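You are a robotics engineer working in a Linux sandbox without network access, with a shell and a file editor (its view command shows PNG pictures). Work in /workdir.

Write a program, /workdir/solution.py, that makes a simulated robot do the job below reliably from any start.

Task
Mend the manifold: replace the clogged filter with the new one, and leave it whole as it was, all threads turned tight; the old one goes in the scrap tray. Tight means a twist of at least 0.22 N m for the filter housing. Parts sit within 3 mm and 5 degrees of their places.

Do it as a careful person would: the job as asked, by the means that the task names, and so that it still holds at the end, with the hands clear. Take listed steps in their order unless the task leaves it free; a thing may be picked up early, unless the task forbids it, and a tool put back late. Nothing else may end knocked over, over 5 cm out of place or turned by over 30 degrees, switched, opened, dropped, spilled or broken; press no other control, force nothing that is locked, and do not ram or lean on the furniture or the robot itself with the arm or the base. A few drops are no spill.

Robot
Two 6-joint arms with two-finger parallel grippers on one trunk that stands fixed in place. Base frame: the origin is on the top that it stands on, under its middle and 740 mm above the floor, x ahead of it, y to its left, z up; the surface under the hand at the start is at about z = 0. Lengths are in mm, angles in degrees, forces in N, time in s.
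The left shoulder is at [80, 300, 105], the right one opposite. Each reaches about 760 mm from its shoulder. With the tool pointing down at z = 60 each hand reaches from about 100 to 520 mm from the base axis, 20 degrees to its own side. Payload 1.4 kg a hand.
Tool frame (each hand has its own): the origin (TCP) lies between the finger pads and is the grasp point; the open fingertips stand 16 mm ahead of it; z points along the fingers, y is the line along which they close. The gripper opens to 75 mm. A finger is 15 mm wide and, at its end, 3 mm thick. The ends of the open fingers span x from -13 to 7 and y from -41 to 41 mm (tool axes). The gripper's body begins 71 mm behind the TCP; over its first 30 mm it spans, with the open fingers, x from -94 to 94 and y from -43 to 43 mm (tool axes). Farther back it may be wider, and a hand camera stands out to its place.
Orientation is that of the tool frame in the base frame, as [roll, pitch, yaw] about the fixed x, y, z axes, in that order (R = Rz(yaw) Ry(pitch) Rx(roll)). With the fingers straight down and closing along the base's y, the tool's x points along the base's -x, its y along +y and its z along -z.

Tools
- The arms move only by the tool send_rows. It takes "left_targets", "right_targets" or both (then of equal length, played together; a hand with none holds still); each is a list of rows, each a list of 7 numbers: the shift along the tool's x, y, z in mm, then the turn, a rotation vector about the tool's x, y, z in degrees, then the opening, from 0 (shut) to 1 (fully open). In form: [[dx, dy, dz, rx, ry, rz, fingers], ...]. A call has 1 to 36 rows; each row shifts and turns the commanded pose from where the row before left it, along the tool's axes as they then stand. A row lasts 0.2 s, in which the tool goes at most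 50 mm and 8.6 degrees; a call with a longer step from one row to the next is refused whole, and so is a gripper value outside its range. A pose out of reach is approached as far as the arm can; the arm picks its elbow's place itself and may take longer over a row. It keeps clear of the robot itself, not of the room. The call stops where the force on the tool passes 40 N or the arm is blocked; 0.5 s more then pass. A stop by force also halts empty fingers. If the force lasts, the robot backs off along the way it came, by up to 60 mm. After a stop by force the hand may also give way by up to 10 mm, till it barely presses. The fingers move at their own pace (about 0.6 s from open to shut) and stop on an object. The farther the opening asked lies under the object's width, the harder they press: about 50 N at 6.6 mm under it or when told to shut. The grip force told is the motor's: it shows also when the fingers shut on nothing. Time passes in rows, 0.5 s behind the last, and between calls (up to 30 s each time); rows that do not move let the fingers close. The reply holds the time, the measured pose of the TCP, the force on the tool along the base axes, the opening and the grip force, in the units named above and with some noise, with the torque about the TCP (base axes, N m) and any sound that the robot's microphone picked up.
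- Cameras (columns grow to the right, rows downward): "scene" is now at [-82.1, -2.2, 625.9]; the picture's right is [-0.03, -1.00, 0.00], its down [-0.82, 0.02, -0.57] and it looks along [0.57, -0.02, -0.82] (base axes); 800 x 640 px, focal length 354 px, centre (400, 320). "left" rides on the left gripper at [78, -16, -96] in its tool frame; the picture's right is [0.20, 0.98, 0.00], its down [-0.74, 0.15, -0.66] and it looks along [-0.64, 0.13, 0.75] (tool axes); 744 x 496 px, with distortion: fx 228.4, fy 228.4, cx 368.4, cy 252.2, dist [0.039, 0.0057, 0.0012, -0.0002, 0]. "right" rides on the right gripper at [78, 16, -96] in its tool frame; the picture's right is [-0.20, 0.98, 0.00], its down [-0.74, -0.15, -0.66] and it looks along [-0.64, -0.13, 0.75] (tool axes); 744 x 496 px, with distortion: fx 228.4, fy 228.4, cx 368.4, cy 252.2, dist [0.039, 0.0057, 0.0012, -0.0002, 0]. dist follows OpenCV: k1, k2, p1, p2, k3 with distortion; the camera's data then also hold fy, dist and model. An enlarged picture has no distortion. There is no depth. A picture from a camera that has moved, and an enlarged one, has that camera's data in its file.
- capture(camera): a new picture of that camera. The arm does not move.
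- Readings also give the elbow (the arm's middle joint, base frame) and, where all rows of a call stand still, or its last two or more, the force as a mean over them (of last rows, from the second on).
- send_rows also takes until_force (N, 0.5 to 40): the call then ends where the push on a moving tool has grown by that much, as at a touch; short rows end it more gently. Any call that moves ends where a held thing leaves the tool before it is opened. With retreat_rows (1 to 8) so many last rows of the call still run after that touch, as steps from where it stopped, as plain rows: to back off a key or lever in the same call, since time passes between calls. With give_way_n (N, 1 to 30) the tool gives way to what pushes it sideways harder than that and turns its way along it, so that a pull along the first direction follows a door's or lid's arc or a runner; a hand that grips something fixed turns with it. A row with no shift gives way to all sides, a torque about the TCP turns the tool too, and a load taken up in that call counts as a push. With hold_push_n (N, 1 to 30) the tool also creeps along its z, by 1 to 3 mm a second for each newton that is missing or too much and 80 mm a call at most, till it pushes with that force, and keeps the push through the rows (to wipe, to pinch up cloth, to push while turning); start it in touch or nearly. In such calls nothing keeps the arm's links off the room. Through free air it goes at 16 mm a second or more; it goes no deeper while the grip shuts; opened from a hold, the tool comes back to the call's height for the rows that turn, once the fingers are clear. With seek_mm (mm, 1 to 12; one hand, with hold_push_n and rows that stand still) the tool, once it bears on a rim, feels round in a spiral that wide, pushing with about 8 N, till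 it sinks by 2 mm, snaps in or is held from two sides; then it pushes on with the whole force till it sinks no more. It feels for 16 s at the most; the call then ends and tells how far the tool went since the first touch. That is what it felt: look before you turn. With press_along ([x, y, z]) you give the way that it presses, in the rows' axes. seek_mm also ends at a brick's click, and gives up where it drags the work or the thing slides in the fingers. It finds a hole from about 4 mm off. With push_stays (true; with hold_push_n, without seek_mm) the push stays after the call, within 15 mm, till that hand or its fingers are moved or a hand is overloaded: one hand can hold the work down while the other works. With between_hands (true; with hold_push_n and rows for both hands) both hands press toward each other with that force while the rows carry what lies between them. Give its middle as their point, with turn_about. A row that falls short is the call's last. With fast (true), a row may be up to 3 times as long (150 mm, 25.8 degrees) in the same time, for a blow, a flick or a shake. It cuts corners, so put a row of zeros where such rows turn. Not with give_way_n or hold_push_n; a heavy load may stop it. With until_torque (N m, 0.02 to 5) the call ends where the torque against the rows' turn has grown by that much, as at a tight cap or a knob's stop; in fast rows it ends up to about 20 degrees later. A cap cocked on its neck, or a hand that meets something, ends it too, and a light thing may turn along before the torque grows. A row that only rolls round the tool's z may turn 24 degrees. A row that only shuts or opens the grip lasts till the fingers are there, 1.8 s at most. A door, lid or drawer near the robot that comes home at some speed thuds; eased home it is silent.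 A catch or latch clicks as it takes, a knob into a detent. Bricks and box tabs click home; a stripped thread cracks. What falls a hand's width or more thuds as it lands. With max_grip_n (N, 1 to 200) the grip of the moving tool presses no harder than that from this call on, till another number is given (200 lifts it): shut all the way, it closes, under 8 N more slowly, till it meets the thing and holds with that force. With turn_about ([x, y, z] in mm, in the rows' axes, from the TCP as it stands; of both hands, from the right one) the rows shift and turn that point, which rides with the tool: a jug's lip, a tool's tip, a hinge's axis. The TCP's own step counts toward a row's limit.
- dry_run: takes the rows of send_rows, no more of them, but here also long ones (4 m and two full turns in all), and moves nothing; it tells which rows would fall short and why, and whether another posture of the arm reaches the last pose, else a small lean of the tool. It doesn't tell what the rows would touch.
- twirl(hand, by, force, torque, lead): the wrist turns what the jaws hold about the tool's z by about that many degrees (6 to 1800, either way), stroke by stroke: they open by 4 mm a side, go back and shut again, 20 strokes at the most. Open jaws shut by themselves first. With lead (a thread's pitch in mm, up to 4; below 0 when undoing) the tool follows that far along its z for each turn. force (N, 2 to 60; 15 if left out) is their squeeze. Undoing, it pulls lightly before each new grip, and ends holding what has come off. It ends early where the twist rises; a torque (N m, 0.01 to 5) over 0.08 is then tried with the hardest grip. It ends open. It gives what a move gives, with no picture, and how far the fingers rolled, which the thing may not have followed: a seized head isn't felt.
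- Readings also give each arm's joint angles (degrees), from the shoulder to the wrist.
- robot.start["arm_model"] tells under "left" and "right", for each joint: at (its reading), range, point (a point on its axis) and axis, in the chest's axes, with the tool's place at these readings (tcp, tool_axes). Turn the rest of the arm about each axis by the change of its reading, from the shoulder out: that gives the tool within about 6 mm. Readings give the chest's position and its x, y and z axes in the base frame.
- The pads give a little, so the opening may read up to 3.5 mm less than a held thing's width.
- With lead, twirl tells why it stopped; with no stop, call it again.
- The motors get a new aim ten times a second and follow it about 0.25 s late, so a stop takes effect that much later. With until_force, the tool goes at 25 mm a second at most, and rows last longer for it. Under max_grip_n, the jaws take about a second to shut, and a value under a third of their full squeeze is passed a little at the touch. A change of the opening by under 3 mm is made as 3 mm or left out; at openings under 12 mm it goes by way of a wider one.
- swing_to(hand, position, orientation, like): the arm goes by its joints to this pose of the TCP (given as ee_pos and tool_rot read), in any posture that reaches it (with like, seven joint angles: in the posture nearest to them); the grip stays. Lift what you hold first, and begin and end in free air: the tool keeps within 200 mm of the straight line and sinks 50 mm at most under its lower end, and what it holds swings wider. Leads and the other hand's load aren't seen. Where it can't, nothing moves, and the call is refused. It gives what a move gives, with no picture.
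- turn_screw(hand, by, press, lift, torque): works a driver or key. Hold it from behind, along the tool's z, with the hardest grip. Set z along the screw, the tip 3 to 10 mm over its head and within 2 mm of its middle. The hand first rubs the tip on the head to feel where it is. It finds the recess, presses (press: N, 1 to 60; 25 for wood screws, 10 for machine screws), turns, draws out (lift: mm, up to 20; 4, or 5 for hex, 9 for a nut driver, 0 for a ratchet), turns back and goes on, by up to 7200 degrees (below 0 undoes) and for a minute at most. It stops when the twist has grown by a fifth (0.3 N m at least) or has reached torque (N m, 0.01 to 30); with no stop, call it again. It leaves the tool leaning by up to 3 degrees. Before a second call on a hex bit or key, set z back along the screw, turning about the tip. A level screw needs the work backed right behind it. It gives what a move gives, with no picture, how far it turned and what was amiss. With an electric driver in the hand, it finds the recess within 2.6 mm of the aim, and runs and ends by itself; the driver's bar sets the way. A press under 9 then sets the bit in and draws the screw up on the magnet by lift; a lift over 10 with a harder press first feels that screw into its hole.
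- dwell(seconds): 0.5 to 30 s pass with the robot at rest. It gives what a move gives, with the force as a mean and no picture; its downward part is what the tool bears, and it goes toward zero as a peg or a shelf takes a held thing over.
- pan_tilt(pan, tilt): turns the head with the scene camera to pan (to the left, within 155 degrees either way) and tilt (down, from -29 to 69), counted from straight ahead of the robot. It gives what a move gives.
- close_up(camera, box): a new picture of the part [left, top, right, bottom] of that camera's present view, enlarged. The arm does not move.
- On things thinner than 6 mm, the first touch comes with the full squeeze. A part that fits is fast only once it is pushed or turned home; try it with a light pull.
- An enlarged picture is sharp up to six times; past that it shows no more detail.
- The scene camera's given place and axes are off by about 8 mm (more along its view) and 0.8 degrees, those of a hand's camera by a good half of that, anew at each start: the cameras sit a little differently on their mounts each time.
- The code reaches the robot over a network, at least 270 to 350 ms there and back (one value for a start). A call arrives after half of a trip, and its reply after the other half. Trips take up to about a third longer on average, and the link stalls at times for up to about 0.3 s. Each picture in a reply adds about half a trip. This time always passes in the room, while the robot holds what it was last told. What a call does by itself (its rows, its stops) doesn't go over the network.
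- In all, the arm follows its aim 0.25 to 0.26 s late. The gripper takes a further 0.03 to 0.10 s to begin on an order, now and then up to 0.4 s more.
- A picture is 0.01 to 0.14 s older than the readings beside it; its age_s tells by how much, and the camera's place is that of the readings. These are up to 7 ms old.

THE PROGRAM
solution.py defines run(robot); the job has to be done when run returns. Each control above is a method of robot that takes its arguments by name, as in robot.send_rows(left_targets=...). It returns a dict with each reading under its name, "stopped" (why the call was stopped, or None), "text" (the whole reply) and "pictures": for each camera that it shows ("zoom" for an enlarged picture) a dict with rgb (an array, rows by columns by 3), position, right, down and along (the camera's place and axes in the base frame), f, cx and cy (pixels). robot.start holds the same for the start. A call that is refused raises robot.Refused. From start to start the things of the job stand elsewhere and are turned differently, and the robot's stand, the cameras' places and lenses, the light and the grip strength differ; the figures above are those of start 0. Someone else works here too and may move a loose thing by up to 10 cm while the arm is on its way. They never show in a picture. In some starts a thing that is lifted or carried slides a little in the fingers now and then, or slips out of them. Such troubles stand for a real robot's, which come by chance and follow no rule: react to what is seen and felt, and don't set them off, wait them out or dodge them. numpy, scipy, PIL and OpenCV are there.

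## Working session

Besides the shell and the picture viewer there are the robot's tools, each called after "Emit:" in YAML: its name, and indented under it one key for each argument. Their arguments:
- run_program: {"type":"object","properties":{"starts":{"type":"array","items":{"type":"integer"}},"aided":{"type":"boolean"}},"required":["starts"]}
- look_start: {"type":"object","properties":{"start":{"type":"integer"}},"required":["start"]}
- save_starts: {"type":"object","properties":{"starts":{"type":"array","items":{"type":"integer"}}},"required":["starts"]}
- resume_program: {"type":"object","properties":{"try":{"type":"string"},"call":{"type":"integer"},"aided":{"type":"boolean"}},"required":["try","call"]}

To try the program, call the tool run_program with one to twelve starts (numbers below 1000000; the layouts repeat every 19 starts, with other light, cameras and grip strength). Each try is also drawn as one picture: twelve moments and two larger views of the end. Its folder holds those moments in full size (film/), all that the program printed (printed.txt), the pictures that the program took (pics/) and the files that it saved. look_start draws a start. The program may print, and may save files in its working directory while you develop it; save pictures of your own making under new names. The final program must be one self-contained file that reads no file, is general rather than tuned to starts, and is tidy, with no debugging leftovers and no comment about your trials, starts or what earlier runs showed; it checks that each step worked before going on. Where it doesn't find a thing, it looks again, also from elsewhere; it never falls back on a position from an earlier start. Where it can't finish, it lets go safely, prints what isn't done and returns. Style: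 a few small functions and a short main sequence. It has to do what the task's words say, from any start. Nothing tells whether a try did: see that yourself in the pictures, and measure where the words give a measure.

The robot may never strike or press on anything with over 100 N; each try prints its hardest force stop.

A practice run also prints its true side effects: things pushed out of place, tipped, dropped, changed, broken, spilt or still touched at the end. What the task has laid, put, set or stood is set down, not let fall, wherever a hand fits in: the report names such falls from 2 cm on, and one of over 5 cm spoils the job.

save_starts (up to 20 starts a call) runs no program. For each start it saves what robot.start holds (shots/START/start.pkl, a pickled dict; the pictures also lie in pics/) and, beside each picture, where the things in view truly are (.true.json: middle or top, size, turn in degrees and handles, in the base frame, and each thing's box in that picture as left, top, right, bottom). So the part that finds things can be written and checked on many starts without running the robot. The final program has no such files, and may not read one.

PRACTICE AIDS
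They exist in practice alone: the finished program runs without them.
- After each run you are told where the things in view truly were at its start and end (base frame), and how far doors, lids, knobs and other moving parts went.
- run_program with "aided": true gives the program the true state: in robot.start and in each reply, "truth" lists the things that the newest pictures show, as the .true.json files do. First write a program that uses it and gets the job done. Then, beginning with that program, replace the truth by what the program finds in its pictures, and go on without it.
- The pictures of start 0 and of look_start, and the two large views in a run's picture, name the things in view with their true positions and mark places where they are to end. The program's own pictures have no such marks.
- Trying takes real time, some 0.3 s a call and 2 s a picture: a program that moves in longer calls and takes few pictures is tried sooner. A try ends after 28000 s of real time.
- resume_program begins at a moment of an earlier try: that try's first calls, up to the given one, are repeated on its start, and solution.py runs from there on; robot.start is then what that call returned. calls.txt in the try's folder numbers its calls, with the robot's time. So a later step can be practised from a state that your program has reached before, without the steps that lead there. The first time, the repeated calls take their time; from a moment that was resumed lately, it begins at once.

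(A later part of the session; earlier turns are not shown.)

```bash
cd /workdir && cat head.py geom.py shapes.py models.py vision.py
```

```text
"""Changes the manifold's filter: housing off, stopper and old filter out, new filter and stopper in, housing on."""
from contextlib import suppress
from itertools import product
from operator import itemgetter

import cv2
import numpy as np
from scipy.ndimage import distance_transform_edt, maximum_filter
from scipy.optimize import least_squares
from scipy.spatial import ConvexHull
from scipy.spatial.transform import Rotation

# ---------------------------------------------------------------- poses (4 x 4, mm and degrees)

UP = np.array([0., 0., 1.])


def pose(at=(0, 0, 0), turn=(0, 0, 0)):
    T = np.eye(4)
    T[:3, :3], T[:3, 3] = Rotation.from_rotvec(np.array(turn, float), degrees=True).as_matrix(), at
    return T


def attitude(azimuth, lean):
    """The turn that leans z toward azimuth."""
    return pose(turn=azimuth * UP) @ pose(turn=(0, lean, 0))


def apply(T, points):
    return np.asarray(points, float) @ T[:3, :3].T + T[:3, 3]


def rotvec(T):
    return Rotation.from_matrix(T[:3, :3]).as_rotvec(degrees=True)


def nudged(T, shift=(0, 0, 0), turn=(0, 0, 0), about=None):
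    """T turned about a point (its own origin by default) and shifted, along the base axes."""
    about = T[:3, 3] if about is None else about
    return pose(about + shift, turn) @ pose(-about) @ T


def swing(a, b):
    """The shortest turn that takes the unit vector a to b."""
    axis = np.cross(a, b)
    return axis * np.degrees(np.arctan2(norm(axis), a @ b)) / max(norm(axis), 1e-9)


def heading(v):
    return np.degrees(np.arctan2(v[1], v[0]))


inv, norm, first = np.linalg.inv, np.linalg.norm, itemgetter(0)


def camera_pose(picture):
    T = pose(picture["position"])
    T[:3, :3] = Rotation.from_matrix(np.transpose([picture[key] for key in ("right", "down", "along")])).as_matrix()
    return T


def squared(grip):
    """A round part's pose in the tool's frame, spun about its axis so that its y is nearest the tool's."""
    return grip @ pose(turn=(heading(grip[1, :3]) - 90) * UP)

# ---------------------------------------------------------------- shapes
# A model is a list of convex solids (points, tint). The tint weighs red, green and blue so that the solid
# stands out from its surroundings; METAL takes any edge, and None marks a solid that only hides others.

BLUE, YELLOW, RED, ORANGE, OLIVE = (-1, 0, 1), (1, 0, -1), (1, -1, 0), (.2, .8, -1), (-.25, 1.25, -1)
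DARK, METAL = (-.4, -.4, -.4), (0, 0, 0)


def turned(tint, *profile):
    """A solid of revolution about z through the given (radius, height) pairs."""
    a = np.linspace(0, 2 * np.pi, 36, endpoint=False)
    return np.concatenate([np.c_[r * np.cos(a), r * np.sin(a), 0 * a + z] for r, z in profile]), tint


def rim(radius, height, tint=METAL):
    return turned(tint, (radius, height), (radius, height + 0.1))


def boxed(tint, *levels):
    """A solid through rectangles (x from, x to, y from, y to, height)."""
    return np.array([(x, y, z) for x0, x1, y0, y1, z in levels for x in (x0, x1) for y in (y0, y1)], float), tint


def placed(model, T):
    return [(apply(T, points), tint) for points, tint in model]


def cover(model):
    return [(points, None) for points, _ in model]


def corners(model):
    return np.concatenate([points for points, _ in model])


def middle(model):
    points = corners([solid for solid in model if solid[1] is not None])
    return (points.min(0) + points.max(0)) / 2


def faces(points):
    """The planes that bound a solid: outward normals and offsets."""
    planes = ConvexHull(points).equations
    return planes[:, :3], planes[:, 3]


def walls(model):
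    return [faces(points) for points, _ in model]


def clearance(points, solids):
    """About how near points come to solids that are given by their walls; below 0 inside."""
    return min([np.inf] + [(points @ normals.T + offsets).max(-1).min() for normals, offsets in solids])


def fingers(width):
    """The two fingertips, and the rest of the fingers as covers, in the tool's frame."""
    return [solid for y, k in ((-width / 2, -1), (width / 2, 1)) for solid in (
        boxed(DARK, (-7, 4, y, y + 2.9 * k, 16), (-24.5, 4.3, y, y + 6.3 * k, -4)),
        boxed(None, (-25, 5, y - 0.5 * k, y + 7 * k, -2), (-25, 20, y, y + 30 * k, -60)))]


BRASS, BOLT = [turned(YELLOW, (9.5, 45), (9.5, 53.4)), turned(YELLOW, (6.2, 53.4), (6.2, 69.1))], [turned(YELLOW, (4.4, 12), (4.4, 17))]
BODY = [boxed(BLUE, (-79.8, 79.8, -59.3, 59.3, 1), (-79.8, 79.8, -59.3, 59.3, 11.7)),
        boxed(METAL, (-44.5, 44.5, -30.8, 30.8, 11.7), (-44.5, 44.5, -30.8, 30.8, 50.2)),
        *(solid for k in (-90, 90) for solid in placed(BRASS, pose((0, 0, 31), (0, k, 0)))),
        *(solid for x in (-62.6, 62.6) for y in (-42.4, 42.4) for solid in placed(BOLT, pose((x, y, 0))))]
POST = [turned(METAL, (18.7, 50.5), (18.7, 65.5)), turned(METAL, (8.6, 65.5), (8.6, 112), (3.9, 121))]
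SHELL = [turned(DARK, (24.8, 0), (24.8, 15), (23.4, 18)), turned(DARK, (23.4, 15), (23.4, 60)),
         turned(DARK, (23.4, 58), (24.8, 60), (24.8, 98.6), (22.1, 104))]
PLUG = [turned(ORANGE, (7.2, 0), (9, 3), (9, 9)), turned(ORANGE, (13.3, 9), (13.3, 20.4), (12.8, 21)),
        rim(7.2, 0), rim(13.2, 9), rim(13, 20.9)]
BASIN = [boxed(RED, *((-x, x, -y, y, z) for x, y in ((75, 50), (72, 57), (65, 60)) for z in (1, 30)))]
# ---------------------------------------------------------------- seeing

SURE, GOOD, CELL = 0.45, 0.6, 4.
TABLE = np.moveaxis(np.mgrid[20:540:CELL, -500:500:CELL, 0:1][..., 0], 0, -1)


class View:
    """A picture with its camera, which may be moved from its given place."""

    def __init__(self, picture, moved=np.eye(4)):
        self.rgb = picture["rgb"].astype(np.float32)
        self.eye = apply(moved, picture["position"])
        self.axes = np.array([picture["right"], picture["down"], picture["along"]]) @ moved[:3, :3].T
        self.f, self.centre = picture["f"], np.array([picture["cx"], picture["cy"]]) - 0.5
        self.bulge = picture.get("dist", (0, 0))[:2]
        self.size = np.array(self.rgb.shape[1::-1])
        self.smooth = {}

    def stretch(self, xy):
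        r2 = np.minimum((xy ** 2).sum(-1, keepdims=True), 5)
        return 1 + self.bulge[0] * r2 + self.bulge[1] * r2 ** 2

    def depth(self, point):
        return max((point - self.eye) @ self.axes[2], 50)

    def project(self, points):
        d = (points - self.eye) @ self.axes.T
        xy = d[..., :2] / np.maximum(d[..., 2:], 5)
        return self.centre + self.f * xy * self.stretch(xy)

    def ray(self, uv):
        """The step along the sight line of a pixel that leads 1 mm deeper."""
        xy = flat = (uv - self.centre) / self.f
        for _ in range(6):
            xy = flat / self.stretch(xy)
        return np.append(xy, 1) @ self.axes

    def box(self, points, margin):
        """The part of the picture, at least a sixth as wide, that holds points with a margin (mm) around them."""
        uv = self.project(points).clip(0, self.size)
        span = np.ptp(uv, axis=0) + 2 * margin * self.f / self.depth(points.mean(0))
        size = self.size * np.clip((span / self.size).max(), 1 / 6, 1)
        corner = ((uv.min(0) + uv.max(0) - size) / 2).clip(0, self.size - size)
        return [int(c) for c in (*corner, *(corner + size))]

    def hues(self, height=0.):
        """The table seen from above, at a height: red and blue against green, and brightness, less the bare table's."""
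        uv = self.project(TABLE + height * UP).astype(np.float32)
        red, green, blue = np.moveaxis(np.log(10 + cv2.remap(self.rgb, uv, None, cv2.INTER_LINEAR)), -1, 0)
        hues = np.stack([red - green, blue - green, green], -1)
        shown = ((uv > 1) & (uv < self.size - 2)).all(-1)
        return np.where(shown[..., None], hues - np.median(hues[shown | ~shown.any()], 0), 5)

    def bare(self):
        """Where the table, seen from above, has its own colour, in light or in shade."""
        hues = cv2.medianBlur(self.hues().astype(np.float32), 5)
        return (norm(hues[..., :2], axis=-1) < 0.09) & (np.abs(hues[..., 2] + 0.25) < 0.75)

    def contrast(self, uv, normals, tints, blur):
        """By how much the inner side of an outline at uv has more of its tint than the outer side."""
        if blur not in self.smooth:
            self.smooth[blur] = cv2.GaussianBlur(self.rgb, (0, 0), 0.7 * blur)
        inner, outer = (cv2.remap(self.smooth[blur], (uv + s * blur * normals).astype(np.float32), None,
                                  cv2.INTER_LINEAR, borderMode=cv2.BORDER_REPLICATE) for s in (-1, 1))
        hue = (np.log((inner + 10) / (outer + 10)) * tints).sum(-1)
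        return 160 * norm(inner - outer, axis=-1) / ((inner + outer).mean(-1) + 40) * np.where(tints.any(-1), np.tanh(hue / 0.15), 0.5)


def crossed(eye, spots, points):
    """Where the sight lines to spots enter a solid, as a share of the way there (infinite if they miss it)."""
    normals, offsets = faces(points)
    rate = (spots - eye) @ normals.T + 1e-9
    crossing = -(normals @ eye + offsets + 0.3) / rate
    entry = np.where(rate < 0, crossing, 0).max(1)
    return np.where(entry < np.where(rate > 0, crossing, np.inf).min(1), entry, np.inf)


def outline(view, solids, spacing):
    """Points, outward normals in the picture and tints along the visible outlines of solids."""
    found, owners = [], []
    for i, (points, tint) in enumerate(solids):
        if tint is not None:
            uv = view.project(points)
            ring = cv2.convexHull(uv.astype(np.float32), returnPoints=False)[:, 0]
            ring = np.append(ring, ring[0])
            sides = np.diff(uv[ring], axis=0)
            lengths = norm(sides, axis=1) + 1e-9
            run = np.append(0, np.cumsum(lengths))
            at = np.arange(spacing / 2, min(run[-1], 6000), spacing)
            normals = (sides[:, ::-1] * [1, -1] / lengths[:, None])[np.searchsorted(run, at) - 1]
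            spots = np.stack([np.interp(at, run, c) for c in points[ring].T], 1)
            found.append(np.c_[spots, normals, np.tile(tint, (len(at), 1))])
            owners += [i] * len(at)
    spots, normals, tints = np.split(np.concatenate(found), [3, 5], axis=1)
    pixels = view.project(spots)
    seen = ((pixels > 4) & (pixels < view.size - 5)).all(1)
    for i, (points, tint) in enumerate(solids):
        rest = seen & (np.array(owners) != i)
        blends = (tints[rest] == tint).all(1) & (tint != METAL)
        seen[rest] = crossed(view.eye, spots[rest], points) >= np.where(blends, np.inf, 1)
    return spots[seen], normals[seen], tints[seen]


def edges(view, spots, normals, tints, reach):
    """For each outline point, the nearest clear edge along its normal: pixel, offset and weight."""
    offsets, uv = np.linspace(-reach, reach, 25), view.project(spots)
    strength = view.contrast(uv[:, None] + offsets[:, None] * normals[:, None], normals[:, None], tints[:, None],
                             max(1, round(reach / 6)))
    before, peak, after = strength[:, :-2], strength[:, 1:-1], strength[:, 2:]
    weight = np.tanh(peak / 15) * (peak > np.maximum(before, after).clip(0))
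    offset = offsets[1:-1] + (after - before) / np.maximum(2 * peak - before - after, 1e-3) * reach / 24
    best = np.arange(len(uv)), (weight * np.abs(peak) ** 0.3 * np.exp(-2 * (offsets[1:-1] / reach) ** 2)).argmax(1)
    offset = offset[best].clip(-reach, reach)
    return uv + offset[:, None] * normals, offset, weight[best]


def slide(view, model, T, doubt, covers, bands):
    """How well a model's outline can lie on edges when it is shifted across the view by up to doubt, and that pose.

    The strip along the outline is split into bands; with many, only sharp edges count, and a shadow's do not.
    """
    about = apply(T, middle(model))
    depth, uv = view.depth(about), view.project(about)
    scale = view.f / depth
    spots, normals, tints = outline(view, placed(model, T) + covers, max(2, 3.5 * scale))
    line, blur = np.linspace(-doubt, doubt, 31) * scale, doubt * scale / 15 / bands
    shifts = np.stack(np.meshgrid(line, line), -1).reshape(-1, 2)
    if len(spots) < 6:
        return 0, T
    pixels = view.project(spots) + shifts[:, None]
    strength = np.max([view.contrast(pixels + 1.5 * (k - bands // 2) * blur * normals, normals, tints, max(1, round(blur)))
                       for k in range(bands)], 0)
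    scores = np.tanh(strength / (27 - 2 * bands)).sum(1) / (len(spots) + 5) * (1 - 0.15 * (norm(shifts, axis=1) / line[-1]) ** 2)
    return scores.max(), nudged(T, depth * (view.ray(uv + shifts[scores.argmax()]) - view.ray(uv)))


def refine(view, model, guess, doubt, lean, covers):
    """The share of a model's outline that lies on edges once it is drawn onto them, and that pose."""
    T, centre = guess, middle(model)
    scale = view.f / view.depth(apply(T, centre))
    spacing = np.clip(1.5 * scale, 2, 6)
    fewest = norm(np.ptp(corners(model), axis=0)) * scale / spacing
    for reach in np.maximum(doubt * np.array([1, .7, .4, .25, .12, 0, 0]) * scale, 2.5):
        spots, normals, tints = outline(view, placed(model, T) + covers, spacing)
        if len(spots) < 12:
            return 0, guess
        about = apply(T, centre)
        targets, offset, weight = edges(view, spots, normals, tints, reach)

        def misfit(x):
            move = nudged(np.eye(4), x[:3], x[3:], about)
            gap = ((view.project(apply(move, spots)) - targets) * normals).sum(1) / (0.25 * reach)
            return np.r_[weight * gap / np.sqrt(1 + np.abs(gap)) / (1 + gap ** 2) ** 0.2,
                         (apply(move, about) - apply(guess, centre)) / 8, 2 * rotvec(move @ T @ inv(guess)) / lean]

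        x = least_squares(misfit, np.zeros(6), max_nfev=12, ftol=1e-3).x
        T = nudged(T, x[:3], x[3:], about)
    return weight @ np.exp(-(offset / max(1.8, 0.45 * scale)) ** 4) / max(len(spots), fewest), T


def fit(view, model, guesses, doubt, lean=5., covers=()):
    """How well a model shows in a picture (0 to 1) and its pose there.

    doubt (mm) and lean (degrees) tell how far off the guesses may be; covers are solids that may hide it.
    """
    covers, centre, starts, best = list(covers), middle(model), [], (0, guesses[0])
    for T in guesses:
        sight = apply(T, centre) - view.eye
        depths = (0,) if doubt < 0.07 * norm(sight) else (0, -0.5 * doubt, 0.5 * doubt)
        starts += [nudged(T, deeper * sight / norm(sight)) for deeper in depths]
    for bands, reach in ((1, 8), (5, 4)):
        if best[0] < GOOD:
            tries = sorted((slide(view, model, T, doubt, covers, bands) for T in starts), key=first, reverse=True)
            tries = [refine(view, model, T, min(doubt, reach), lean, covers) for _, T in tries[:3 + len(guesses) // 6]]
            best = max(best, *tries, key=first)
    if doubt < 20:
        return best
    guesses = [best[1]] + [nudged(T, apply(best[1] - T, centre)) for T in guesses]
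    return max(best, fit(view, model, guesses, doubt / 3, lean, covers), key=first)
```

```bash
cd /workdir && cat things.py arm.py hand.py
```

```text
# ---------------------------------------------------------------- the things

PITCH, THREAD = 1.5, 6.


class Mishap(Exception):
    """A step did not go as meant; it may be tried again after a new look."""


class Stuck(Exception):
    """The job cannot be finished."""


class Thing:
    """Something on the table: its model, its hue (as in View.hues), the size of that colour, and its last seen pose.

    sure: how well its model has to fit a place for it to be found there.
    """
    sure = GOOD

    def __init__(self, name, model, hue, size):
        self.name, self.model, self.hue, self.size, self.pose = name, model, np.array(hue), size, None

    def rests(self):
        return [attitude(azimuth, 0) for azimuth in range(0, 180, 15)]

    def foot(self, T):
        """With the thing at T, the point under its middle and as low as its lowest."""
        return np.array([*apply(T, middle(self.model))[:2], corners(placed(self.model, T))[:, 2].min()])

    def rest_at(self, spot, T):
        return nudged(T, spot - self.foot(T))

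    def settle(self, T, eye):
        """Takes the pose T, as seen from eye; what is nearly flat on the table is taken to be so."""
        axis, centre = T[:3, 2], apply(T, middle(self.model))
        level = UP * np.sign(axis[2]) if abs(axis[2]) > 0.7 else axis * (1, 1, 0) / norm(axis[:2])
        if axis @ level > 0.98:
            T = nudged(T, turn=swing(axis, level), about=centre)
        foot = self.foot(T)[2]
        self.pose = nudged(T, (centre - eye) / (eye - centre)[2] * (foot - np.clip(foot, 0, 8))) if foot < 25 else T


class Part(Thing):
    """A round part, its foot at its origin, that belongs on the manifold.

    seat: the height of its foot there; stops: heights at which it is lined up on its way down;
    hold, bite: the height on its axis that is gripped, and how far ahead of the TCP; squeeze: the grip in N;
    leans: the angles from upright at which it may be let go on the table, the best first.
    """
    leans = 0, 90

    def __init__(self, name, model, hue, size, seat, stops, hold, bite, squeeze):
        super().__init__(name, model, hue, size)
        self.seat, self.stops, self.hold, self.bite, self.squeeze = seat, stops, hold, bite, squeeze
        self.width, self.length = np.ptp(corners(model), axis=0)[1:]
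        self.askew = False

    def rests(self):
        return [pose()] + [attitude(azimuth, lean) for lean, step in ((90, 12), (60, 24), (120, 24))
                           for azimuth in range(0, 360, step)]

    def upright(self):
        return self.pose[2, 2] > 0.9


class Stopper(Part):
    leans = 0, 20, 45, 90, 105

    def __init__(self):
        super().__init__("stopper", PLUG, (0.75, -0.65, -0.3), 26, seat=127, stops=(150, 142), hold=22, bite=9, squeeze=20)

    def rests(self):
        return [pose(), attitude(0, 180)] + [attitude(azimuth, lean) for lean in (56, 90) for azimuth in range(0, 360, 24)]


class Filter(Part):
    """A filter looks alike from both ends: the upper or the far end counts as its top at first, and stays so."""

    def __init__(self, name, ends, mesh, hue, size):
        model = [turned(ends, (13.5, 0), (13.5, 9)), turned(mesh, (13, 9), (13, 61)), turned(ends, (13.5, 61), (13.5, 70)),
                 rim(9.4, 0, DARK), rim(9.4, 69.9, DARK)]
        super().__init__(name, model, hue, size, seat=66, stops=(130,), hold=56, bite=5, squeeze=20)

    def settle(self, T, eye):
        top = UP if abs(T[2, 2]) > 0.7 else (1, 0, 0) if self.pose is None else self.pose[:3, 2] - (0.1, 0, 0)
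        super().settle(T if T[:3, 2] @ top > 0 else T @ pose(self.length * UP, (0, 180, 0)), eye)


class Housing(Part):
    """The housing; slack is how far it is screwed out (mm), as counted from the strokes."""

    def __init__(self):
        super().__init__("housing", SHELL, (-0.03, 0.07, -1.1), 55, seat=52, stops=(160, 76), hold=72, bite=0, squeeze=200)
        self.slack, self.tight = 0., True

    def screw(self, slack, tight=False):
        self.seat += np.clip(slack, 0, THREAD) - np.clip(self.slack, 0, THREAD)
        self.slack, self.tight = slack, tight


class Manifold(Thing):
    """The manifold with the parts that sit on it."""
    sure = SURE

    def __init__(self, *stack):
        super().__init__("manifold", None, (-0.24, 0.13, -0.6), 110)
        self.carry(stack)

    def seat(self, part):
        return self.pose @ pose(part.seat * UP)

    def carry(self, stack):
        self.stack = list(stack)
        self.model = BODY + POST + [solid for part in self.stack for solid in placed(part.model, pose(part.seat * UP))]

    def lose(self, part):
        self.carry([other for other in self.stack if other is not part])

# ---------------------------------------------------------------- arms and hands

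POLE = (-10, 0, 0), (-30, 0, 400)
GRIPPER = [(x, k * y, z) for xs, y, z in (((-94, -60, -20, 20, 60, 94), 40, -75), ((-45, 0, 45, 94), 35, -112),
                                          ((-45, 45), 45, -160), ((-45, 45), 45, -210)) for x in xs for k in (-1, 0, 1)]


def tool(azimuth, tilt):
    """The tool pointing down, its fingertips swung out toward azimuth by tilt; the camera is on the other side."""
    return attitude(azimuth, 180 - tilt)


def hull(width):
    """Points in the tool's frame that have to stay clear: the four fingertip corners at an opening of width,
    the rest of the fingers, the camera's line of sight and the gripper."""
    jaws = ((-7, 4), 3, 16), ((-28, -10, 8), 7, -8), ((-52, -20, 15), 12, -31)
    points = [(x, k * (width / 2 + y), z) for xs, y, z in jaws for x in xs for k in (-1, 1)]
    return points + [(26, 0, -28), (48, 0, -56)] + GRIPPER


def distance(points, a, b):
    """How near points come to the line from a to b."""
    along = np.subtract(b, a)
    shares = np.clip((points - a) @ along / (along @ along), 0, 1)
    return norm(points - a - np.outer(shares, along), axis=1).min()


def rows_between(A, B, pace):
    """The rows that it takes from A to B, at pace mm and at 7.5 degrees a row."""
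    return max(norm(B[:3, 3] - A[:3, 3]) / pace, norm(rotvec(inv(A) @ B)) / 7.5)


class Arm:
    """The joints of one arm; their turns count from the angles at the start.

    home: the pose in which it waits, out of the head's view; other_arm: the other one's upper arm while that waits.
    """

    def __init__(self, start, side):
        model, moving = start["arm_model"][side], [0, 1, 3, 4, 5, 6]
        zero, limits, self.axes, points = (np.array(model[key], float)[moving] for key in ("at", "range", "axis", "point"))
        limits[2] = 20, 142  # the elbow is neither stretched out nor folded onto the upper arm
        self.limits, self.points = limits.T - zero, points + start["chest position"]
        self.tool = pose(np.add(model["tcp"], start["chest position"]))
        self.tool[:3, :3] = np.transpose(model["tool_axes"])
        self.base = self.points[0] * [1, 1, 0]
        self.outward = np.sign(self.base[1])
        self.home = self.post(35 * self.outward, 245, 220)
        self.other_arm = self.forward(self.joints(self.home))[2][1:3] * [1, -1, 1]

    def forward(self, turns):
        """The tool's pose, the joints' axes and their places."""
        T, lines = np.eye(4), []
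        for axis, point, turn in zip(self.axes, self.points, turns):
            lines.append((T[:3, :3] @ axis, apply(T, point)))
            T = T @ nudged(np.eye(4), turn=turn * axis, about=point)
        return T @ self.tool, *np.swapaxes(lines, 0, 1)

    def joints(self, T):
        """The turns that bring the tool nearest to T."""
        turns = np.array([heading(T[:3, 3] - self.base) * self.axes[0, 2], 0, 0, 0, 0, 0])
        for _ in range(20):
            now, axes, points = self.forward(turns)
            gap = np.r_[T[:3, 3] - now[:3, 3], 3 * rotvec(T @ inv(now))]
            if norm(gap) < 1:
                break
            rates = np.c_[np.radians(np.cross(axes, now[:3, 3] - points)), 3 * axes]
            step = np.linalg.solve(rates @ rates.T + 0.05 * np.eye(6), rates @ gap)
            turns = (turns + step * min(1, 35 / np.abs(step).max())).clip(*self.limits)
        return turns

    def margin(self, T):
        """The room that the arm has with the tool at T: degrees to its limits, or like shares of the mm
        to the robot itself and to its full stretch."""
        turns, points = self.joints(T), apply(T, hull(75))
        now, _, (_, shoulder, elbow, wrist, *_) = self.forward(turns)
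        links = ((self.base, shoulder, 60), (shoulder, elbow, 50), (*POLE, 55), (*self.other_arm, 90))
        body = min(distance(points, a, b) - thick for a, b, thick in links)
        stretch = norm(elbow - shoulder) + norm(wrist - elbow) - norm(wrist - shoulder)
        return min(np.abs(self.limits - turns).min(), body / 2, stretch / 3, 40 - 100 * rows_between(now, T, 10))

    def highest(self, T, rise):
        """T raised by rise, or by as much of it as the arm has room for."""
        least, done = min(5, self.margin(T) - 1), 0
        for step in rise / 2 ** np.arange(6):
            if done < rise and self.margin(nudged(T, (done + step) * UP)) > least:
                done += step
        return nudged(T, done * UP)

    def post(self, azimuth, radius, height, tilt=30):
        """An easy pose: the tool is swung outward from the arm's base."""
        return pose(self.base + apply(pose(turn=azimuth * UP), (radius, 0, height))) @ tool(azimuth, tilt)

    def sweep(self, A, B):
        """Poses, about a row apart, through which the joints take the tool evenly from A to B."""
        ends = self.joints(A), self.joints(B)
        rough = [self.forward(turns)[0] for turns in np.linspace(*ends, 11)]
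        count = 2 + int(11 * max(rows_between(*pair, 36) for pair in zip(rough, rough[1:])))
        return [self.forward(turns)[0] for turns in np.linspace(*ends, count)[1:-1]] + [B]

    def route(self, A, B, level):
        """The way from A to B: the direct sweep, or one by easy poses at a level if that is too low or too tight."""
        line = self.sweep(A, B)
        if all(T[2, 3] > level - 25 and self.margin(T) > 2 for T in line[:-1]):
            return line
        hubs = [self.highest(self.post(heading(away), np.clip(norm(away[:2]), 250, 480), 150), level - 150)
                for away in (A[:3, 3] - self.base, B[:3, 3] - self.base)]
        return self.sweep(A, hubs[0]) + self.sweep(*hubs) + self.sweep(hubs[1], B)



class Hand(Arm):
    """An arm with its gripper and camera. Its poses are in the frame of its own readings.

    aim: the commanded pose; grip: the held part's pose in the tool's frame;
    offset: where it sees things, against where the head does; snags: poses that it failed to get to;
    overreached: how many rows fell short since the commanded pose was last known for sure.
    """

    def __init__(self, robot, side):
        super().__init__(robot.start, side)
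        self.robot, self.side, self.opening, self.held, self.grip = robot, side, 1., None, None
        self.read(robot.start)
        self.aim, self.first_pose, self.camera = self.pose, self.pose, robot.start["pictures"][side]
        self.lens_shift, self.lens_quality, self.offset = np.zeros(3), 0, np.zeros(3)
        self.snags, self.overreached = [], 0

    def read(self, reply):
        at, angles, force, moment, self.width = (
            reply[f"{self.side}_{key}"] for key in ("ee_pos", "tool_rot", "force", "moment", "gripper_width"))
        self.pose = pose(at, Rotation.from_euler("xyz", angles, degrees=True).as_rotvec(degrees=True))
        self.push, self.twist = force[2], moment[2]

    def follow(self, poses, **options):
        """Takes the commanded pose through poses, one a row; tells whether it got to the end."""
        rows, aim = [], self.aim
        for T in poses[:36]:
            step = inv(aim) @ T
            shift, turn = step[:3, 3].round(1), rotvec(step).round(2)
            rows.append([*shift.tolist(), *turn.tolist(), self.opening])
            aim = aim @ pose(shift, turn)
        reply, self.aim = self.robot.send_rows(**{f"{self.side}_targets": rows}, **options), aim
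        return self.finish(reply) and (len(poses) <= 36 or self.follow(poses[36:], **options))

    def finish(self, reply):
        self.read(reply)
        self.overreached += "out of reach" in reply["text"]
        short = reply["stopped"] or "out of reach" in reply["text"]
        if short:
            self.aim = self.pose
        if self.held and self.width < self.held.width - 8:
            part, self.held = self.held, None
            raise Mishap(f"the {part.name} slipped out of the fingers")
        return not short

    def move(self, *poses, pace=20., **options):
        """Takes the commanded pose straight from one of poses to the next, by at most pace mm a row."""
        return self.follow([nudged(A, share * (B - A)[:3, 3], share * rotvec(B @ inv(A)))
                            for A, B in zip((self.aim, *poses), poses)
                            for share in np.linspace(0, 1, 2 + int(rows_between(A, B, pace)))[1:]], **options)

    def held_up(self, T):
        self.snags.append(T)
        self.move(self.pose)
        raise Mishap(f"the {self.side} hand was held up")

    def travel(self, T, level):
        """Goes to T: up to a level, across, and down."""
        start, end = (self.highest(P, level - P[2, 3]) for P in (self.aim, T))
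        if start[2, 3] > self.aim[2, 3] + 2:
            self.move(start, pace=25)
        if not self.move(*self.route(self.aim, end, level), pace=36) or end[2, 3] > T[2, 3] and not self.move(T, pace=25):
            self.held_up(T)

    def swing_home(self):
        angles = Rotation.from_matrix(self.home[:3, :3]).as_euler("xyz", degrees=True)
        reply = self.robot.swing_to(hand=self.side, position=self.home[:3, 3].tolist(), orientation=angles.tolist(),
                                    like=list(self.robot.start["arm_model"][self.side]["at"]))
        self.aim, self.overreached = self.home, 0
        self.finish(reply)

    def rise(self, by):
        return self.move(nudged(self.aim, by * UP))

    def reach(self, T, within=1.2, pace=20.):
        """Brings the measured pose to T, making up for sag and friction."""
        for _ in range(6):
            shift, turn = T[:3, 3] - self.pose[:3, 3], rotvec(T @ inv(self.pose))
            if max(norm(shift), norm(turn)) < within:
                return
            went = self.move(nudged(self.aim, shift, turn), pace=pace)
            if norm(((self.aim if went else T) - self.pose)[:3, 3]) > (32 if went else 8):
                self.held_up(T)

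    def lower(self, depth):
        """Goes down in steps, by depth at most; tells whether something bears the hand."""
        heights = [np.inf, self.pose[2, 3]]
        while heights[1] - heights[-1] < depth:
            stopped = not self.rise(-4)
            if stopped or heights[-2] - self.pose[2, 3] < 3 and self.push > 4:
                self.rise(0 if stopped else 5)
                return True
            heights.append(self.pose[2, 3])
        return False

    def open(self, width=75.):
        self.held, self.opening = None, min(width / 75, 1.)
        self.move(self.aim)

    def shut_on(self, part):
        self.opening = 0.
        self.move(self.aim, max_grip_n=part.squeeze)
        if not -6 < self.width - part.width < 3:
            raise Mishap(f"the fingers missed the {part.name}")
        self.held = part

    def view(self, points, margin):
        """An enlarged picture of points from this hand's camera; the hand's pose is renewed with it."""
        now = self.pose @ pose(-self.lens_shift) @ inv(self.first_pose)
        box = View(self.camera, now).box(points, margin)
        picture = self.robot.close_up(camera=self.side, box=box)["pictures"]["zoom"]
        self.pose = camera_pose(picture) @ inv(camera_pose(self.camera)) @ self.first_pose
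        return View(picture, pose(-self.pose[:3, :3] @ self.lens_shift))

    def calibrate(self):
        """Finds how far the camera sits off its given place, from where it sees the fingertips."""
        model = fingers(self.width)
        view = self.view(apply(self.pose, corners(model[::2])), 15)
        quality, T = fit(view, model, [self.pose], 18, lean=0.1)
        if quality > self.lens_quality:
            self.lens_quality, self.lens_shift = quality, self.lens_shift + (inv(self.pose) @ T)[:3, 3]

    def see(self, thing, guesses, doubt, view=None, covers=()):
        """The pose of a thing that is expected within doubt of one of guesses, or failing that a little farther off."""
        view = view or self.view(np.concatenate([apply(T, corners(thing.model)) for T in guesses]), doubt + 15)
        covers = [*covers, *placed(cover(fingers(self.width + 2 * bool(self.held))), self.pose)]
        if self.held not in (None, thing):
            covers += placed(cover(self.held.model), self.pose @ self.grip)
        best = 0, None
        for wider in (0, 10, 20) if doubt < 20 else (0, 10):
            if best[0] < GOOD:
                best = max(best, fit(view, thing.model, guesses, doubt + wider, 5 + wider / 2, covers), key=first)
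        if best[0] < SURE:
            raise Mishap(f"the {thing.name} is not where it was")
        return best[1]

    def see_held(self, view=None, covers=()):
        """Renews the pose of the held part in the fingers, where it may have slid down."""
        T = self.see(self.held, [nudged(self.pose @ self.grip, -slid * UP) for slid in range(0, 45, 11)], 5, view, covers)
        self.grip = squared(inv(self.pose) @ T)
```

```bash
cd /workdir && cat bench.py job.py
```

```text
# ---------------------------------------------------------------- the bench: finding things and making room


def blobs(view, thing):
    """Places on the table that have a thing's colour and size, the likeliest first."""
    height = min(thing.size / 2, 12)
    spread = max(0.45 * norm(thing.hue[:2]), 0.08)
    like = np.exp(-(((view.hues(height) - thing.hue) / (spread, spread, 0.7)) ** 2).sum(-1))
    near, around = (cv2.GaussianBlur(like, (0, 0), k * thing.size / CELL) for k in (0.3, 0.9))
    score = near - around
    peaks = (score == maximum_filter(score, int(1.5 * max(thing.size, 30) / CELL))) & (score > 0.03) & (TABLE[..., 0] > 70)
    return TABLE[peaks][np.argsort(-score[peaks])[:6]]


class Bench:
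    """The robot and the things of the job.

    scene: the head's last picture; bare: where it shows empty table; unsure: a part that may have left the manifold.
    """

    def __init__(self, robot):
        self.robot, self.hands = robot, [Hand(robot, "left"), Hand(robot, "right")]
        self.housing, self.stopper = Housing(), Stopper()
        self.old = Filter("old filter", OLIVE, OLIVE, (0.09, -0.24, -0.25), 34)
        self.new = Filter("new filter", BLUE, None, (-0.22, 0.42, -0.1), 20)
        self.old.sure = SURE
        self.manifold = Manifold(self.old, self.stopper, self.housing)
        self.tray = Thing("scrap tray", BASIN, (0.94, -0.07, -0.6), 130)
        self.scene, self.bare, self.unsure, self.scrapped = None, None, None, False

    def loose(self):
        """The things that are neither on the manifold nor in a hand."""
        away = self.manifold.stack + [hand.held for hand in self.hands]
        return [thing for thing in (self.tray, self.old, self.new, self.stopper, self.housing) if thing not in away]

    def solids(self, *but):
        """All that is known to be on the table, but for some things."""
        things = [thing for thing in (self.manifold, *self.loose()) if thing not in but and thing.pose is not None]
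        return [solid for thing in things for solid in placed(thing.model, thing.pose)]

    def headroom(self, points):
        """How high points are over the table, and over the flat things that lie where it is not bare."""
        cells = ((points - TABLE[0, 0])[:, :2] / CELL).astype(int).clip(0, np.array(self.bare.shape) - 1)
        return np.min(points[:, 2] - 24 * ~self.bare[tuple(cells.T)])

    def in_tray(self, part):
        return (np.abs(apply(inv(self.tray.pose) @ part.pose, middle(part.model))) < (65, 50, 45)).all()

    def go_over(self, hand, T):
        """Takes a hand to T over all things; the other hand makes way first."""
        if rows_between(hand.aim, T, 7.5) < 0.2:
            return
        for other in self.hands:
            if other is not hand and T is not hand.home:
                self.go_over(other, other.home)
        hand.travel(T, self.safe_level(hand, T))

    def safe_level(self, hand, T):
        """The height at which a hand, with what it holds, passes over the things between it and T."""
        lowest = apply(hand.grip, corners(hand.held.model)) if hand.held else 20 * UP
        below = max(np.max(-lowest @ P[2, :3]) for P in (hand.aim, T, hand.home))
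        points = corners(self.solids() or BODY)
        bearings = [heading(P[:3, 3] - hand.base) for P in (hand.aim, T)]
        angles = heading((points - hand.base).T)
        near = (angles > min(bearings) - 25) & (angles < max(bearings) + 25)
        return points[near, 2].max(initial=30) + below + 35

    def get_ready(self):
        for hand in self.hands:
            hand.calibrate()
            self.go_over(hand, hand.home)
            hand.calibrate()

    def clear_hands(self):
        """Takes both hands out of the way; only a part that is off the manifold stays in the fingers."""
        for hand in self.hands:
            if hand.opening == 0 and hand.held in (None, *self.manifold.stack):
                hand.open(hand.width + 26)
        for hand in sorted(self.hands, key=lambda hand: abs(hand.pose[1, 3])):
            if hand.overreached < 4:
                self.go_over(hand, hand.home)
            if hand.overreached:
                hand.swing_home()

    def look(self, camera):
        return View(self.robot.capture(camera=camera)["pictures"][camera])

    def views(self, thing):
        """Pictures of the table with their cameras' names: from the head, then from the hands, the nearer one first."""
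        yield "scene", self.scene
        for hand in self.hands[::1 if thing.pose is not None and thing.pose[1, 3] > 0 else -1]:
            for azimuth in (-10, -50, 60):
                self.go_over(hand, hand.post(azimuth * hand.outward, 245, 205, tilt=20))
                for camera in ("scene", hand.side):
                    yield camera, self.look(camera)

    def candidates(self, thing):
        """Guesses at a thing's pose, each set with an enlarged picture of the place."""
        for camera, view in self.views(thing):
            last = [] if thing.pose is None else [[thing.pose]]
            for guesses in last + [[thing.rest_at(spot, rest) for rest in thing.rests()] for spot in blobs(view, thing)]:
                points = np.concatenate([apply(T, corners(thing.model)) for T in guesses])
                yield View(self.robot.close_up(camera=camera, box=view.box(points, 35))["pictures"]["zoom"]), guesses
            yield None, None

    def find(self, thing):
        """Looks for a thing where it last was, then all over the table. Gives the picture that shows it best."""
        best, taken = (0, None, None), [] if thing is self.manifold else walls(placed(self.manifold.model, self.manifold.pose))
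        for zoom, guesses in self.candidates(thing):
            if zoom:
                quality, T = fit(zoom, thing.model, guesses, 42, lean=10)
                best = max(best, (quality * (clearance(apply(T, middle(thing.model)), taken) > 4), T, zoom), key=first)
            if best[0] > (GOOD if zoom else thing.sure):
                thing.settle(best[1], best[2].eye)
                return best[2]
        raise Stuck(f"the {thing.name} is not to be seen")

    def survey(self):
        """Clears the hands and finds all things anew."""
        self.clear_hands()
        self.scene, manifold = self.look("scene"), self.manifold
        self.bare = self.scene.bare()
        manifold.lose(self.unsure)
        zoom = self.find(manifold)
        if self.unsure:
            parts = manifold.stack + [self.unsure] * (self.unsure in self.loose())
            scores = [fit(zoom, part.model, [manifold.seat(part)], 12, 10)[0] for part in parts]
            manifold.carry(parts[:np.argmax([SURE, *scores])])
        self.unsure = None
        for thing in self.loose():
            if not (self.scrapped and thing is self.old):
                self.find(thing)
        self.scrapped |= self.old in self.loose() and self.in_tray(self.old)

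    def free_spots(self, part, hand):
        """Bare places on the table, easy to reach for a hand and clear of the other things, the best first."""
        bare = self.bare.copy()
        for points, _ in self.solids(part):
            cells = (points[:, 1::-1] - TABLE[0, 0, 1::-1]) / CELL
            bare &= cv2.fillConvexPoly(np.ones(bare.shape, np.uint8), cv2.convexHull(cells.astype(np.int32)), 0) > 0
        room = CELL * distance_transform_edt(bare) - part.width / 2
        score = np.minimum(room, 45) + 3 * np.minimum(room - 25, 0)
        for measure, best, slack, weight in ((TABLE[..., 0], 255, 85, 2), (TABLE[..., 1], 0, 440, 0.3),
                                             (norm(TABLE - hand.base, axis=-1), 380, 50, 0.15),
                                             (norm(TABLE - hand.other_arm[0], axis=-1), 770, 500, 0.5),
                                             (norm(TABLE - self.manifold.pose[:3, 3], axis=-1), 0, 0, 0.01)):
            score -= weight * np.maximum(np.abs(measure - best) - slack, 0)
        for _ in range(5):
            spot = TABLE.reshape(-1, 3)[score.argmax()]
            score -= 60 * (norm(TABLE - spot, axis=-1) < 70)
            yield spot

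# ---------------------------------------------------------------- planning grips

STROKE = 90


def ease(bench, hand, poses, width, solids):
    """Above 0 if the tool can take these poses, clear of the table and of solids; the larger the better."""
    points, T = np.concatenate([apply(T, hull(width)) for T in poses]), poses[0]
    room = min(30, 3 * points[4:, 2].min(), 2 * bench.headroom(apply(T, GRIPPER)) - 24, clearance(points, solids))
    margins = (hand.margin(nudged(P, hand.offset)) for P in poses)
    if room < 3 or points[:4, 2].min() < -5 or (joints := next(margins)) < 4:
        return 0
    joints, away = min(30, joints, *margins), T[:3, 3] - hand.base
    odd = 0.06 * norm(rotvec(T @ inv(tool(heading(away), 30)))) + 0.04 * max(norm(away[:2]) - 400, 0)
    odd += 0.1 * max(points[:, 0].max() - max(T[0, 3] + 60, 340), 0)
    snags = sum(norm((P - T)[:2, 3]) < 60 and norm(rotvec(P @ inv(T))) < 25 for P in hand.snags)
    return (joints > 4 and snags < 3) * max(min(room, 3 * joints) + 0.05 * (room + joints) - odd, 0.1) / 4 ** snags


def grip_pose(part, T, azimuth, tilt, roll=0):
    """The tool's pose round a part that rests at T, with the fingertips clear of what it rests on."""
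    at = apply(T, (part.hold if T[2, 2] > 0.9 else min(part.hold, part.length - 6)) * UP)
    G = pose(at, roll * T[:3, 2]) @ tool(azimuth, tilt) @ pose((2, 0, -part.bite))
    return nudged(G, max(0, part.foot(T)[2] + 3.5 - apply(G, hull(part.width + 16))[:4, 2].min()) * UP)


def grips(bench, hand, part, above=0):
    """Tool poses that can take a part where it rests, or that are so far above these, each with its ease."""
    mounted, axis = part in bench.manifold.stack, part.pose[:3, 2]
    ways = product(range(0, 360, 10), [30 if part.upright() else 38], [0]) if abs(axis[2]) > 0.7 else product(
        (heading(axis), heading(-axis)), (38, 30, 15, 0, -15, -30, -38), (0, -15, 15))
    solids = walls(bench.solids(bench.manifold) + placed(BODY, bench.manifold.pose) if mounted else
                   bench.solids(part, bench.in_tray(part) and bench.tray))
    for azimuth, tilt, roll in ways:
        G = nudged(grip_pose(part, part.pose, azimuth, tilt, roll), above * UP)
        poses = [G, nudged(G, (part.stops[0] - part.seat + 15 if mounted else 60) * UP)]
        if mounted and part is bench.housing:
            poses += [nudged(G, 30 * UP, k * STROKE / 2 * UP) for k in (-1, 1)]
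        yield ease(bench, hand, poses, part.width + 26, solids) / (3 if roll else 1), hand, G


def stances(bench, hand, part, grip, spots, leans, rise, solids):
    """Poses at one of spots, leaning by one of leans, that a hand can give a part with this grip, each with its ease.

    For a part that is laid down it counts most that its top points to the arm, so that it can be stood up next.
    """
    solids = walls(solids)
    for (rank, spot), lean, azimuth in product(enumerate(spots), leans, range(0, 360, 8)):
        T = part.rest_at(spot, attitude(azimuth, lean))
        score = 0.7 ** rank * ease(bench, hand, [T @ inv(grip), nudged(T @ inv(grip), rise * UP)], part.width + 16, solids)
        if abs(lean) == 90 and score > 2:
            G, inward = grip_pose(part, T, heading(-T[:3, 2]), 34), (hand.base - spot) / norm(hand.base - spot)
            score += 30 * (1 + T[:3, 2] @ inward) + 6 * ease(bench, hand, [G, nudged(G, 60 * UP)], part.width + 26, solids)
        yield score, T


def best_grip(bench, part, above=0):
    score, hand, G = max((way for hand in bench.hands for way in grips(bench, hand, part, above)), key=first)
    if not score:
        raise Stuck(f"the {part.name} is out of reach")
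    return hand, G


def plan(bench, part, goal):
    """A hand, its pose on the part and the part's end pose, for a goal that gives each hand's stances; or None."""
    holding = [(1, hand, None) for hand in bench.hands if hand.held is part]
    if part in bench.manifold.stack:
        part.pose = bench.manifold.seat(part)
    ways = holding or sorted((way for hand in bench.hands for way in grips(bench, hand, part)), key=first, reverse=True)
    tried, plans = [], []
    for score, hand, G in ways:
        grip = hand.grip if G is None else squared(inv(G) @ part.pose)
        if score > 0 and not any(hand is other and norm((grip - like)[:3, :3]) < 0.1 for other, like in tried):
            tried.append((hand, grip))
            plans += [(score * there, hand, G, T) for there, T in stances(bench, hand, part, grip, *goal(hand)) if there > 0]
    return max(plans, key=first)[1:] if plans else None


# ---------------------------------------------------------------- taking and leaving parts


def check_rest(hand, part):
    """A loose part's pose from close by, if it rests the way that the head saw it."""
    guess = nudged(part.pose, hand.offset)
    T = hand.see(part, [guess] + [part.rest_at(part.foot(guess), rest) for rest in part.rests()], 35)
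    if T[:3, 2] @ guess[:3, 2] < 0.9:
        part.pose = part.rest_at(part.foot(part.pose), T)
        raise Mishap(f"the {part.name} rests otherwise than it seemed")
    return nudged(guess, apply(T - guess, middle(part.model)))


def close_in(bench, hand, part, G):
    """Brings the open fingers round a part by sight, to the pose G that was planned for it. Gives the pose reached."""
    mounted = part in bench.manifold.stack
    thing = bench.manifold if mounted else part
    relative, T = inv(thing.pose) @ G, nudged(thing.pose, hand.offset)
    over = max(corners(placed(part.model, part.pose))[:, 2].max() + 48 - G[2, 3], 26)
    bench.go_over(hand, hand.highest(T @ relative, over))
    hand.open(part.width + 30)
    if thing is bench.stopper:
        T = check_rest(hand, part)
    for rise, doubt in ((over - 26, 35), (0, 12), (0, 6)):
        T = hand.see(thing, [T], doubt)
        hand.reach(nudged(T @ relative, rise * UP), within=1.2 + doubt // 10)
    if mounted:
        hand.offset = apply(T, 130 * UP) - apply(thing.pose, 130 * UP)
    hand.grip = squared(inv(hand.pose) @ T @ inv(thing.pose) @ part.pose)
    return T @ relative


def drag(bench, part):
    """Draws a part that no grip fits into the open, with the fingertips astride its top."""
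    hand, G = best_grip(bench, part, above=part.width + 3)
    solids, centre = walls(bench.solids(part)), apply(part.pose, middle(part.model))
    shift = max((50 * attitude(azimuth, 90)[:3, 2] for azimuth in range(0, 360, 15)),
                key=lambda shift: clearance(centre + shift / 2, solids) + clearance(centre + shift, solids))
    close_in(bench, hand, part, G)
    hand.open(0.6 * part.width)
    if hand.lower(30):
        hand.move(nudged(hand.aim, -7 * UP), nudged(hand.aim, shift - 7 * UP), pace=4)
    hand.rise(50)


def filter_came_along(hand):
    """Whether the stem of the held stopper is still hidden."""
    stem, head = placed(PLUG[:2], hand.pose @ hand.grip)
    return fit(hand.view(stem[0], 15), [stem], [np.eye(4)], 2, covers=cover([head]))[0] < SURE / 2


def take(bench, hand, part, G):
    """Grips a part and lifts it straight up, till it is clear of the manifold if it sat on it."""
    hand.snags.append(G)
    G, mounted = close_in(bench, hand, part, G), part in bench.manifold.stack
    height = part.stops[0] - part.seat if mounted else 35
    if mounted and part is bench.housing:
        unscrew(hand, part, G)
    else:
        hand.shut_on(part)
    hand.snags.pop()
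    bench.manifold.lose(part)
    part.askew = False
    for share in (0.5, 1) if height > 40 else (1,):
        hand.reach(nudged(G, share * height * UP), within=5, pace=12)
    hand.see_held()
    if mounted and part is bench.stopper and filter_came_along(hand):
        hand.lower(2 * height)
        hand.open(part.width + 30)
        raise Mishap("the filter came up with the stopper")


def set_down(bench, hand, T, into=None):
    """Sets the held part down at the pose T, on the table by touch or into a thing by sight, and lets go."""
    part, seen = hand.held, pose(hand.offset)
    bench.go_over(hand, hand.highest(seen @ T @ inv(hand.grip), 80 if into else 50))
    if into:
        seen = hand.see(into, [seen @ into.pose], 35) @ inv(into.pose)
    with suppress(Mishap):
        hand.see_held()
    hand.reach(nudged(seen @ T @ inv(hand.grip), (10 if into else 26) * UP), within=3)
    if not hand.lower(10 if into else 60) and not into:
        raise Mishap(f"nothing bore the {part.name} where it was to be set down")
    part.pose = inv(seen) @ hand.pose @ hand.grip
    hand.open(part.width + 24)
    hand.rise(45)


def sight(bench, hand, M, doubt):
    """The manifold's pose and the held part's pose on it, from one picture."""
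    points = np.r_[apply(M, corners(POST + BODY[1:2])), apply(hand.pose @ hand.grip, corners(hand.held.model))]
    view = hand.view(points, doubt + 5)
    hand.see_held(view, placed(cover(bench.manifold.model), M) if doubt < 10 else ())
    M = hand.see(bench.manifold, [M], doubt, view)
    return M, inv(M) @ hand.pose @ hand.grip


def line_up(bench, hand, M, P):
    """Brings the held part by sight to the pose P on the manifold's axis. Gives the manifold's pose as seen."""
    for _ in range(5):
        hand.reach(M @ P @ inv(hand.grip), within=1)
        M, now = sight(bench, hand, M, 5)
        if norm(now[:2, 3]) < 1.2 and abs(now[2, 3] - P[2, 3]) < 3 and norm(now[:2, 2]) < 0.03:
            break
    return M


def seated(part, P, slack=3.):
    """Whether the pose P on the manifold is within slack mm of a part's seat, for all that a picture can tell."""
    return norm(P[:2, 3]) < 7 and -10 < P[2, 3] - part.seat < slack and P[2, 2] > np.cos(np.radians(2 * slack))


def insert(bench, hand, M, spin):
    """Lowers the held part onto its seat. Gives the manifold's pose as seen."""
    part = hand.held
    for _ in range(4):
        for height, below in zip(part.stops, (*part.stops[1:], part.seat - 15)):
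            M = line_up(bench, hand, M, pose(height * UP) @ spin)
            if hand.lower(height - below - 3):
                break
        M, now = sight(bench, hand, M, 5)
        if seated(part, now, 4):
            return M
        hand.rise(part.stops[0] - now[2, 3])
    raise Mishap(f"the {part.name} does not go onto its seat")


def check_seat(bench, hand, part, M):
    """Looks whether a part that was let go sits as it should, and counts it to the manifold."""
    manifold, P = bench.manifold, M @ pose(part.seat * UP)
    manifold.lose(part)
    part.askew = True
    view = hand.view(np.r_[apply(M, corners(BODY[1:2])), apply(P, corners(part.model))], 15)
    P = hand.see(part, [P], 6, view, placed(cover(manifold.model), M))
    M = hand.see(manifold, [M], 6, view, placed(cover(part.model), P))
    if not seated(part, inv(M) @ P):
        raise Mishap(f"the {part.name} sits askew")
    part.askew = False
    manifold.carry(manifold.stack + [part])


# ---------------------------------------------------------------- the thread


def regrip(hand, housing, G, way):
    """Grips the housing for a stroke, to undo it (way 1) or do it up (-1). G is the grip, less the housing's height."""
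    start = nudged(G, housing.seat * UP, -way * STROKE / 2 * UP)
    hand.open()
    hand.move(start)
    hand.reach(start, within=5)
    hand.shut_on(housing)
    if norm((hand.pose - start)[:2, 3]) > 8:
        raise Mishap("the manifold has shifted")
    housing.screw(housing.slack + way * PITCH * STROKE / 360)


def comes_free(hand):
    """Pulls lightly upward; goes back if the hand does not follow."""
    start = hand.pose
    for pull in (22, 32, 42):
        hand.move(nudged(start, pull * UP))
        risen = hand.pose[2, 3] - start[2, 3]
        if risen > 14 and hand.push > -15:
            return True
        if hand.push < (-10 if risen < 5 else -15):
            break
    hand.move(start)
    return False


def unscrew(hand, housing, G):
    """Undoes the housing stroke by stroke, and tries to lift it once the thread should be nearly out."""
    G = nudged(G, -housing.seat * UP)
    while housing.slack < 2 * THREAD:
        limit = 0.3 if housing.slack > PITCH / 3 else 1.5
        regrip(hand, housing, G, 1)
        turned_freely = hand.move(nudged(hand.aim, turn=STROKE * UP), until_torque=limit)
        if (housing.slack > 0.9 * THREAD or not turned_freely) and comes_free(hand):
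            return housing.screw(THREAD)
    raise Stuck("the housing does not come off")


def screw_on(hand, housing, G):
    """Does the housing up in whole strokes till it is snug, then in small steps till it is tight."""
    G, snug = nudged(G, -housing.seat * UP), False
    while housing.slack > -THREAD / 2:
        regrip(hand, housing, G, -1)
        end = nudged(hand.aim, turn=-STROKE * UP)
        if not snug and hand.move(end, until_torque=0.22) and hand.twist < 0.25:
            continue
        while rotvec(hand.aim @ inv(end))[2] > 1:
            hand.move(nudged(hand.aim, turn=-2 * UP))
            if hand.twist > 0.55:
                hand.move(nudged(hand.aim, turn=3 * UP))
                return housing.screw(0, tight=True)
        snug = hand.twist > 0.2
    raise Stuck("the housing does not get tight")
```

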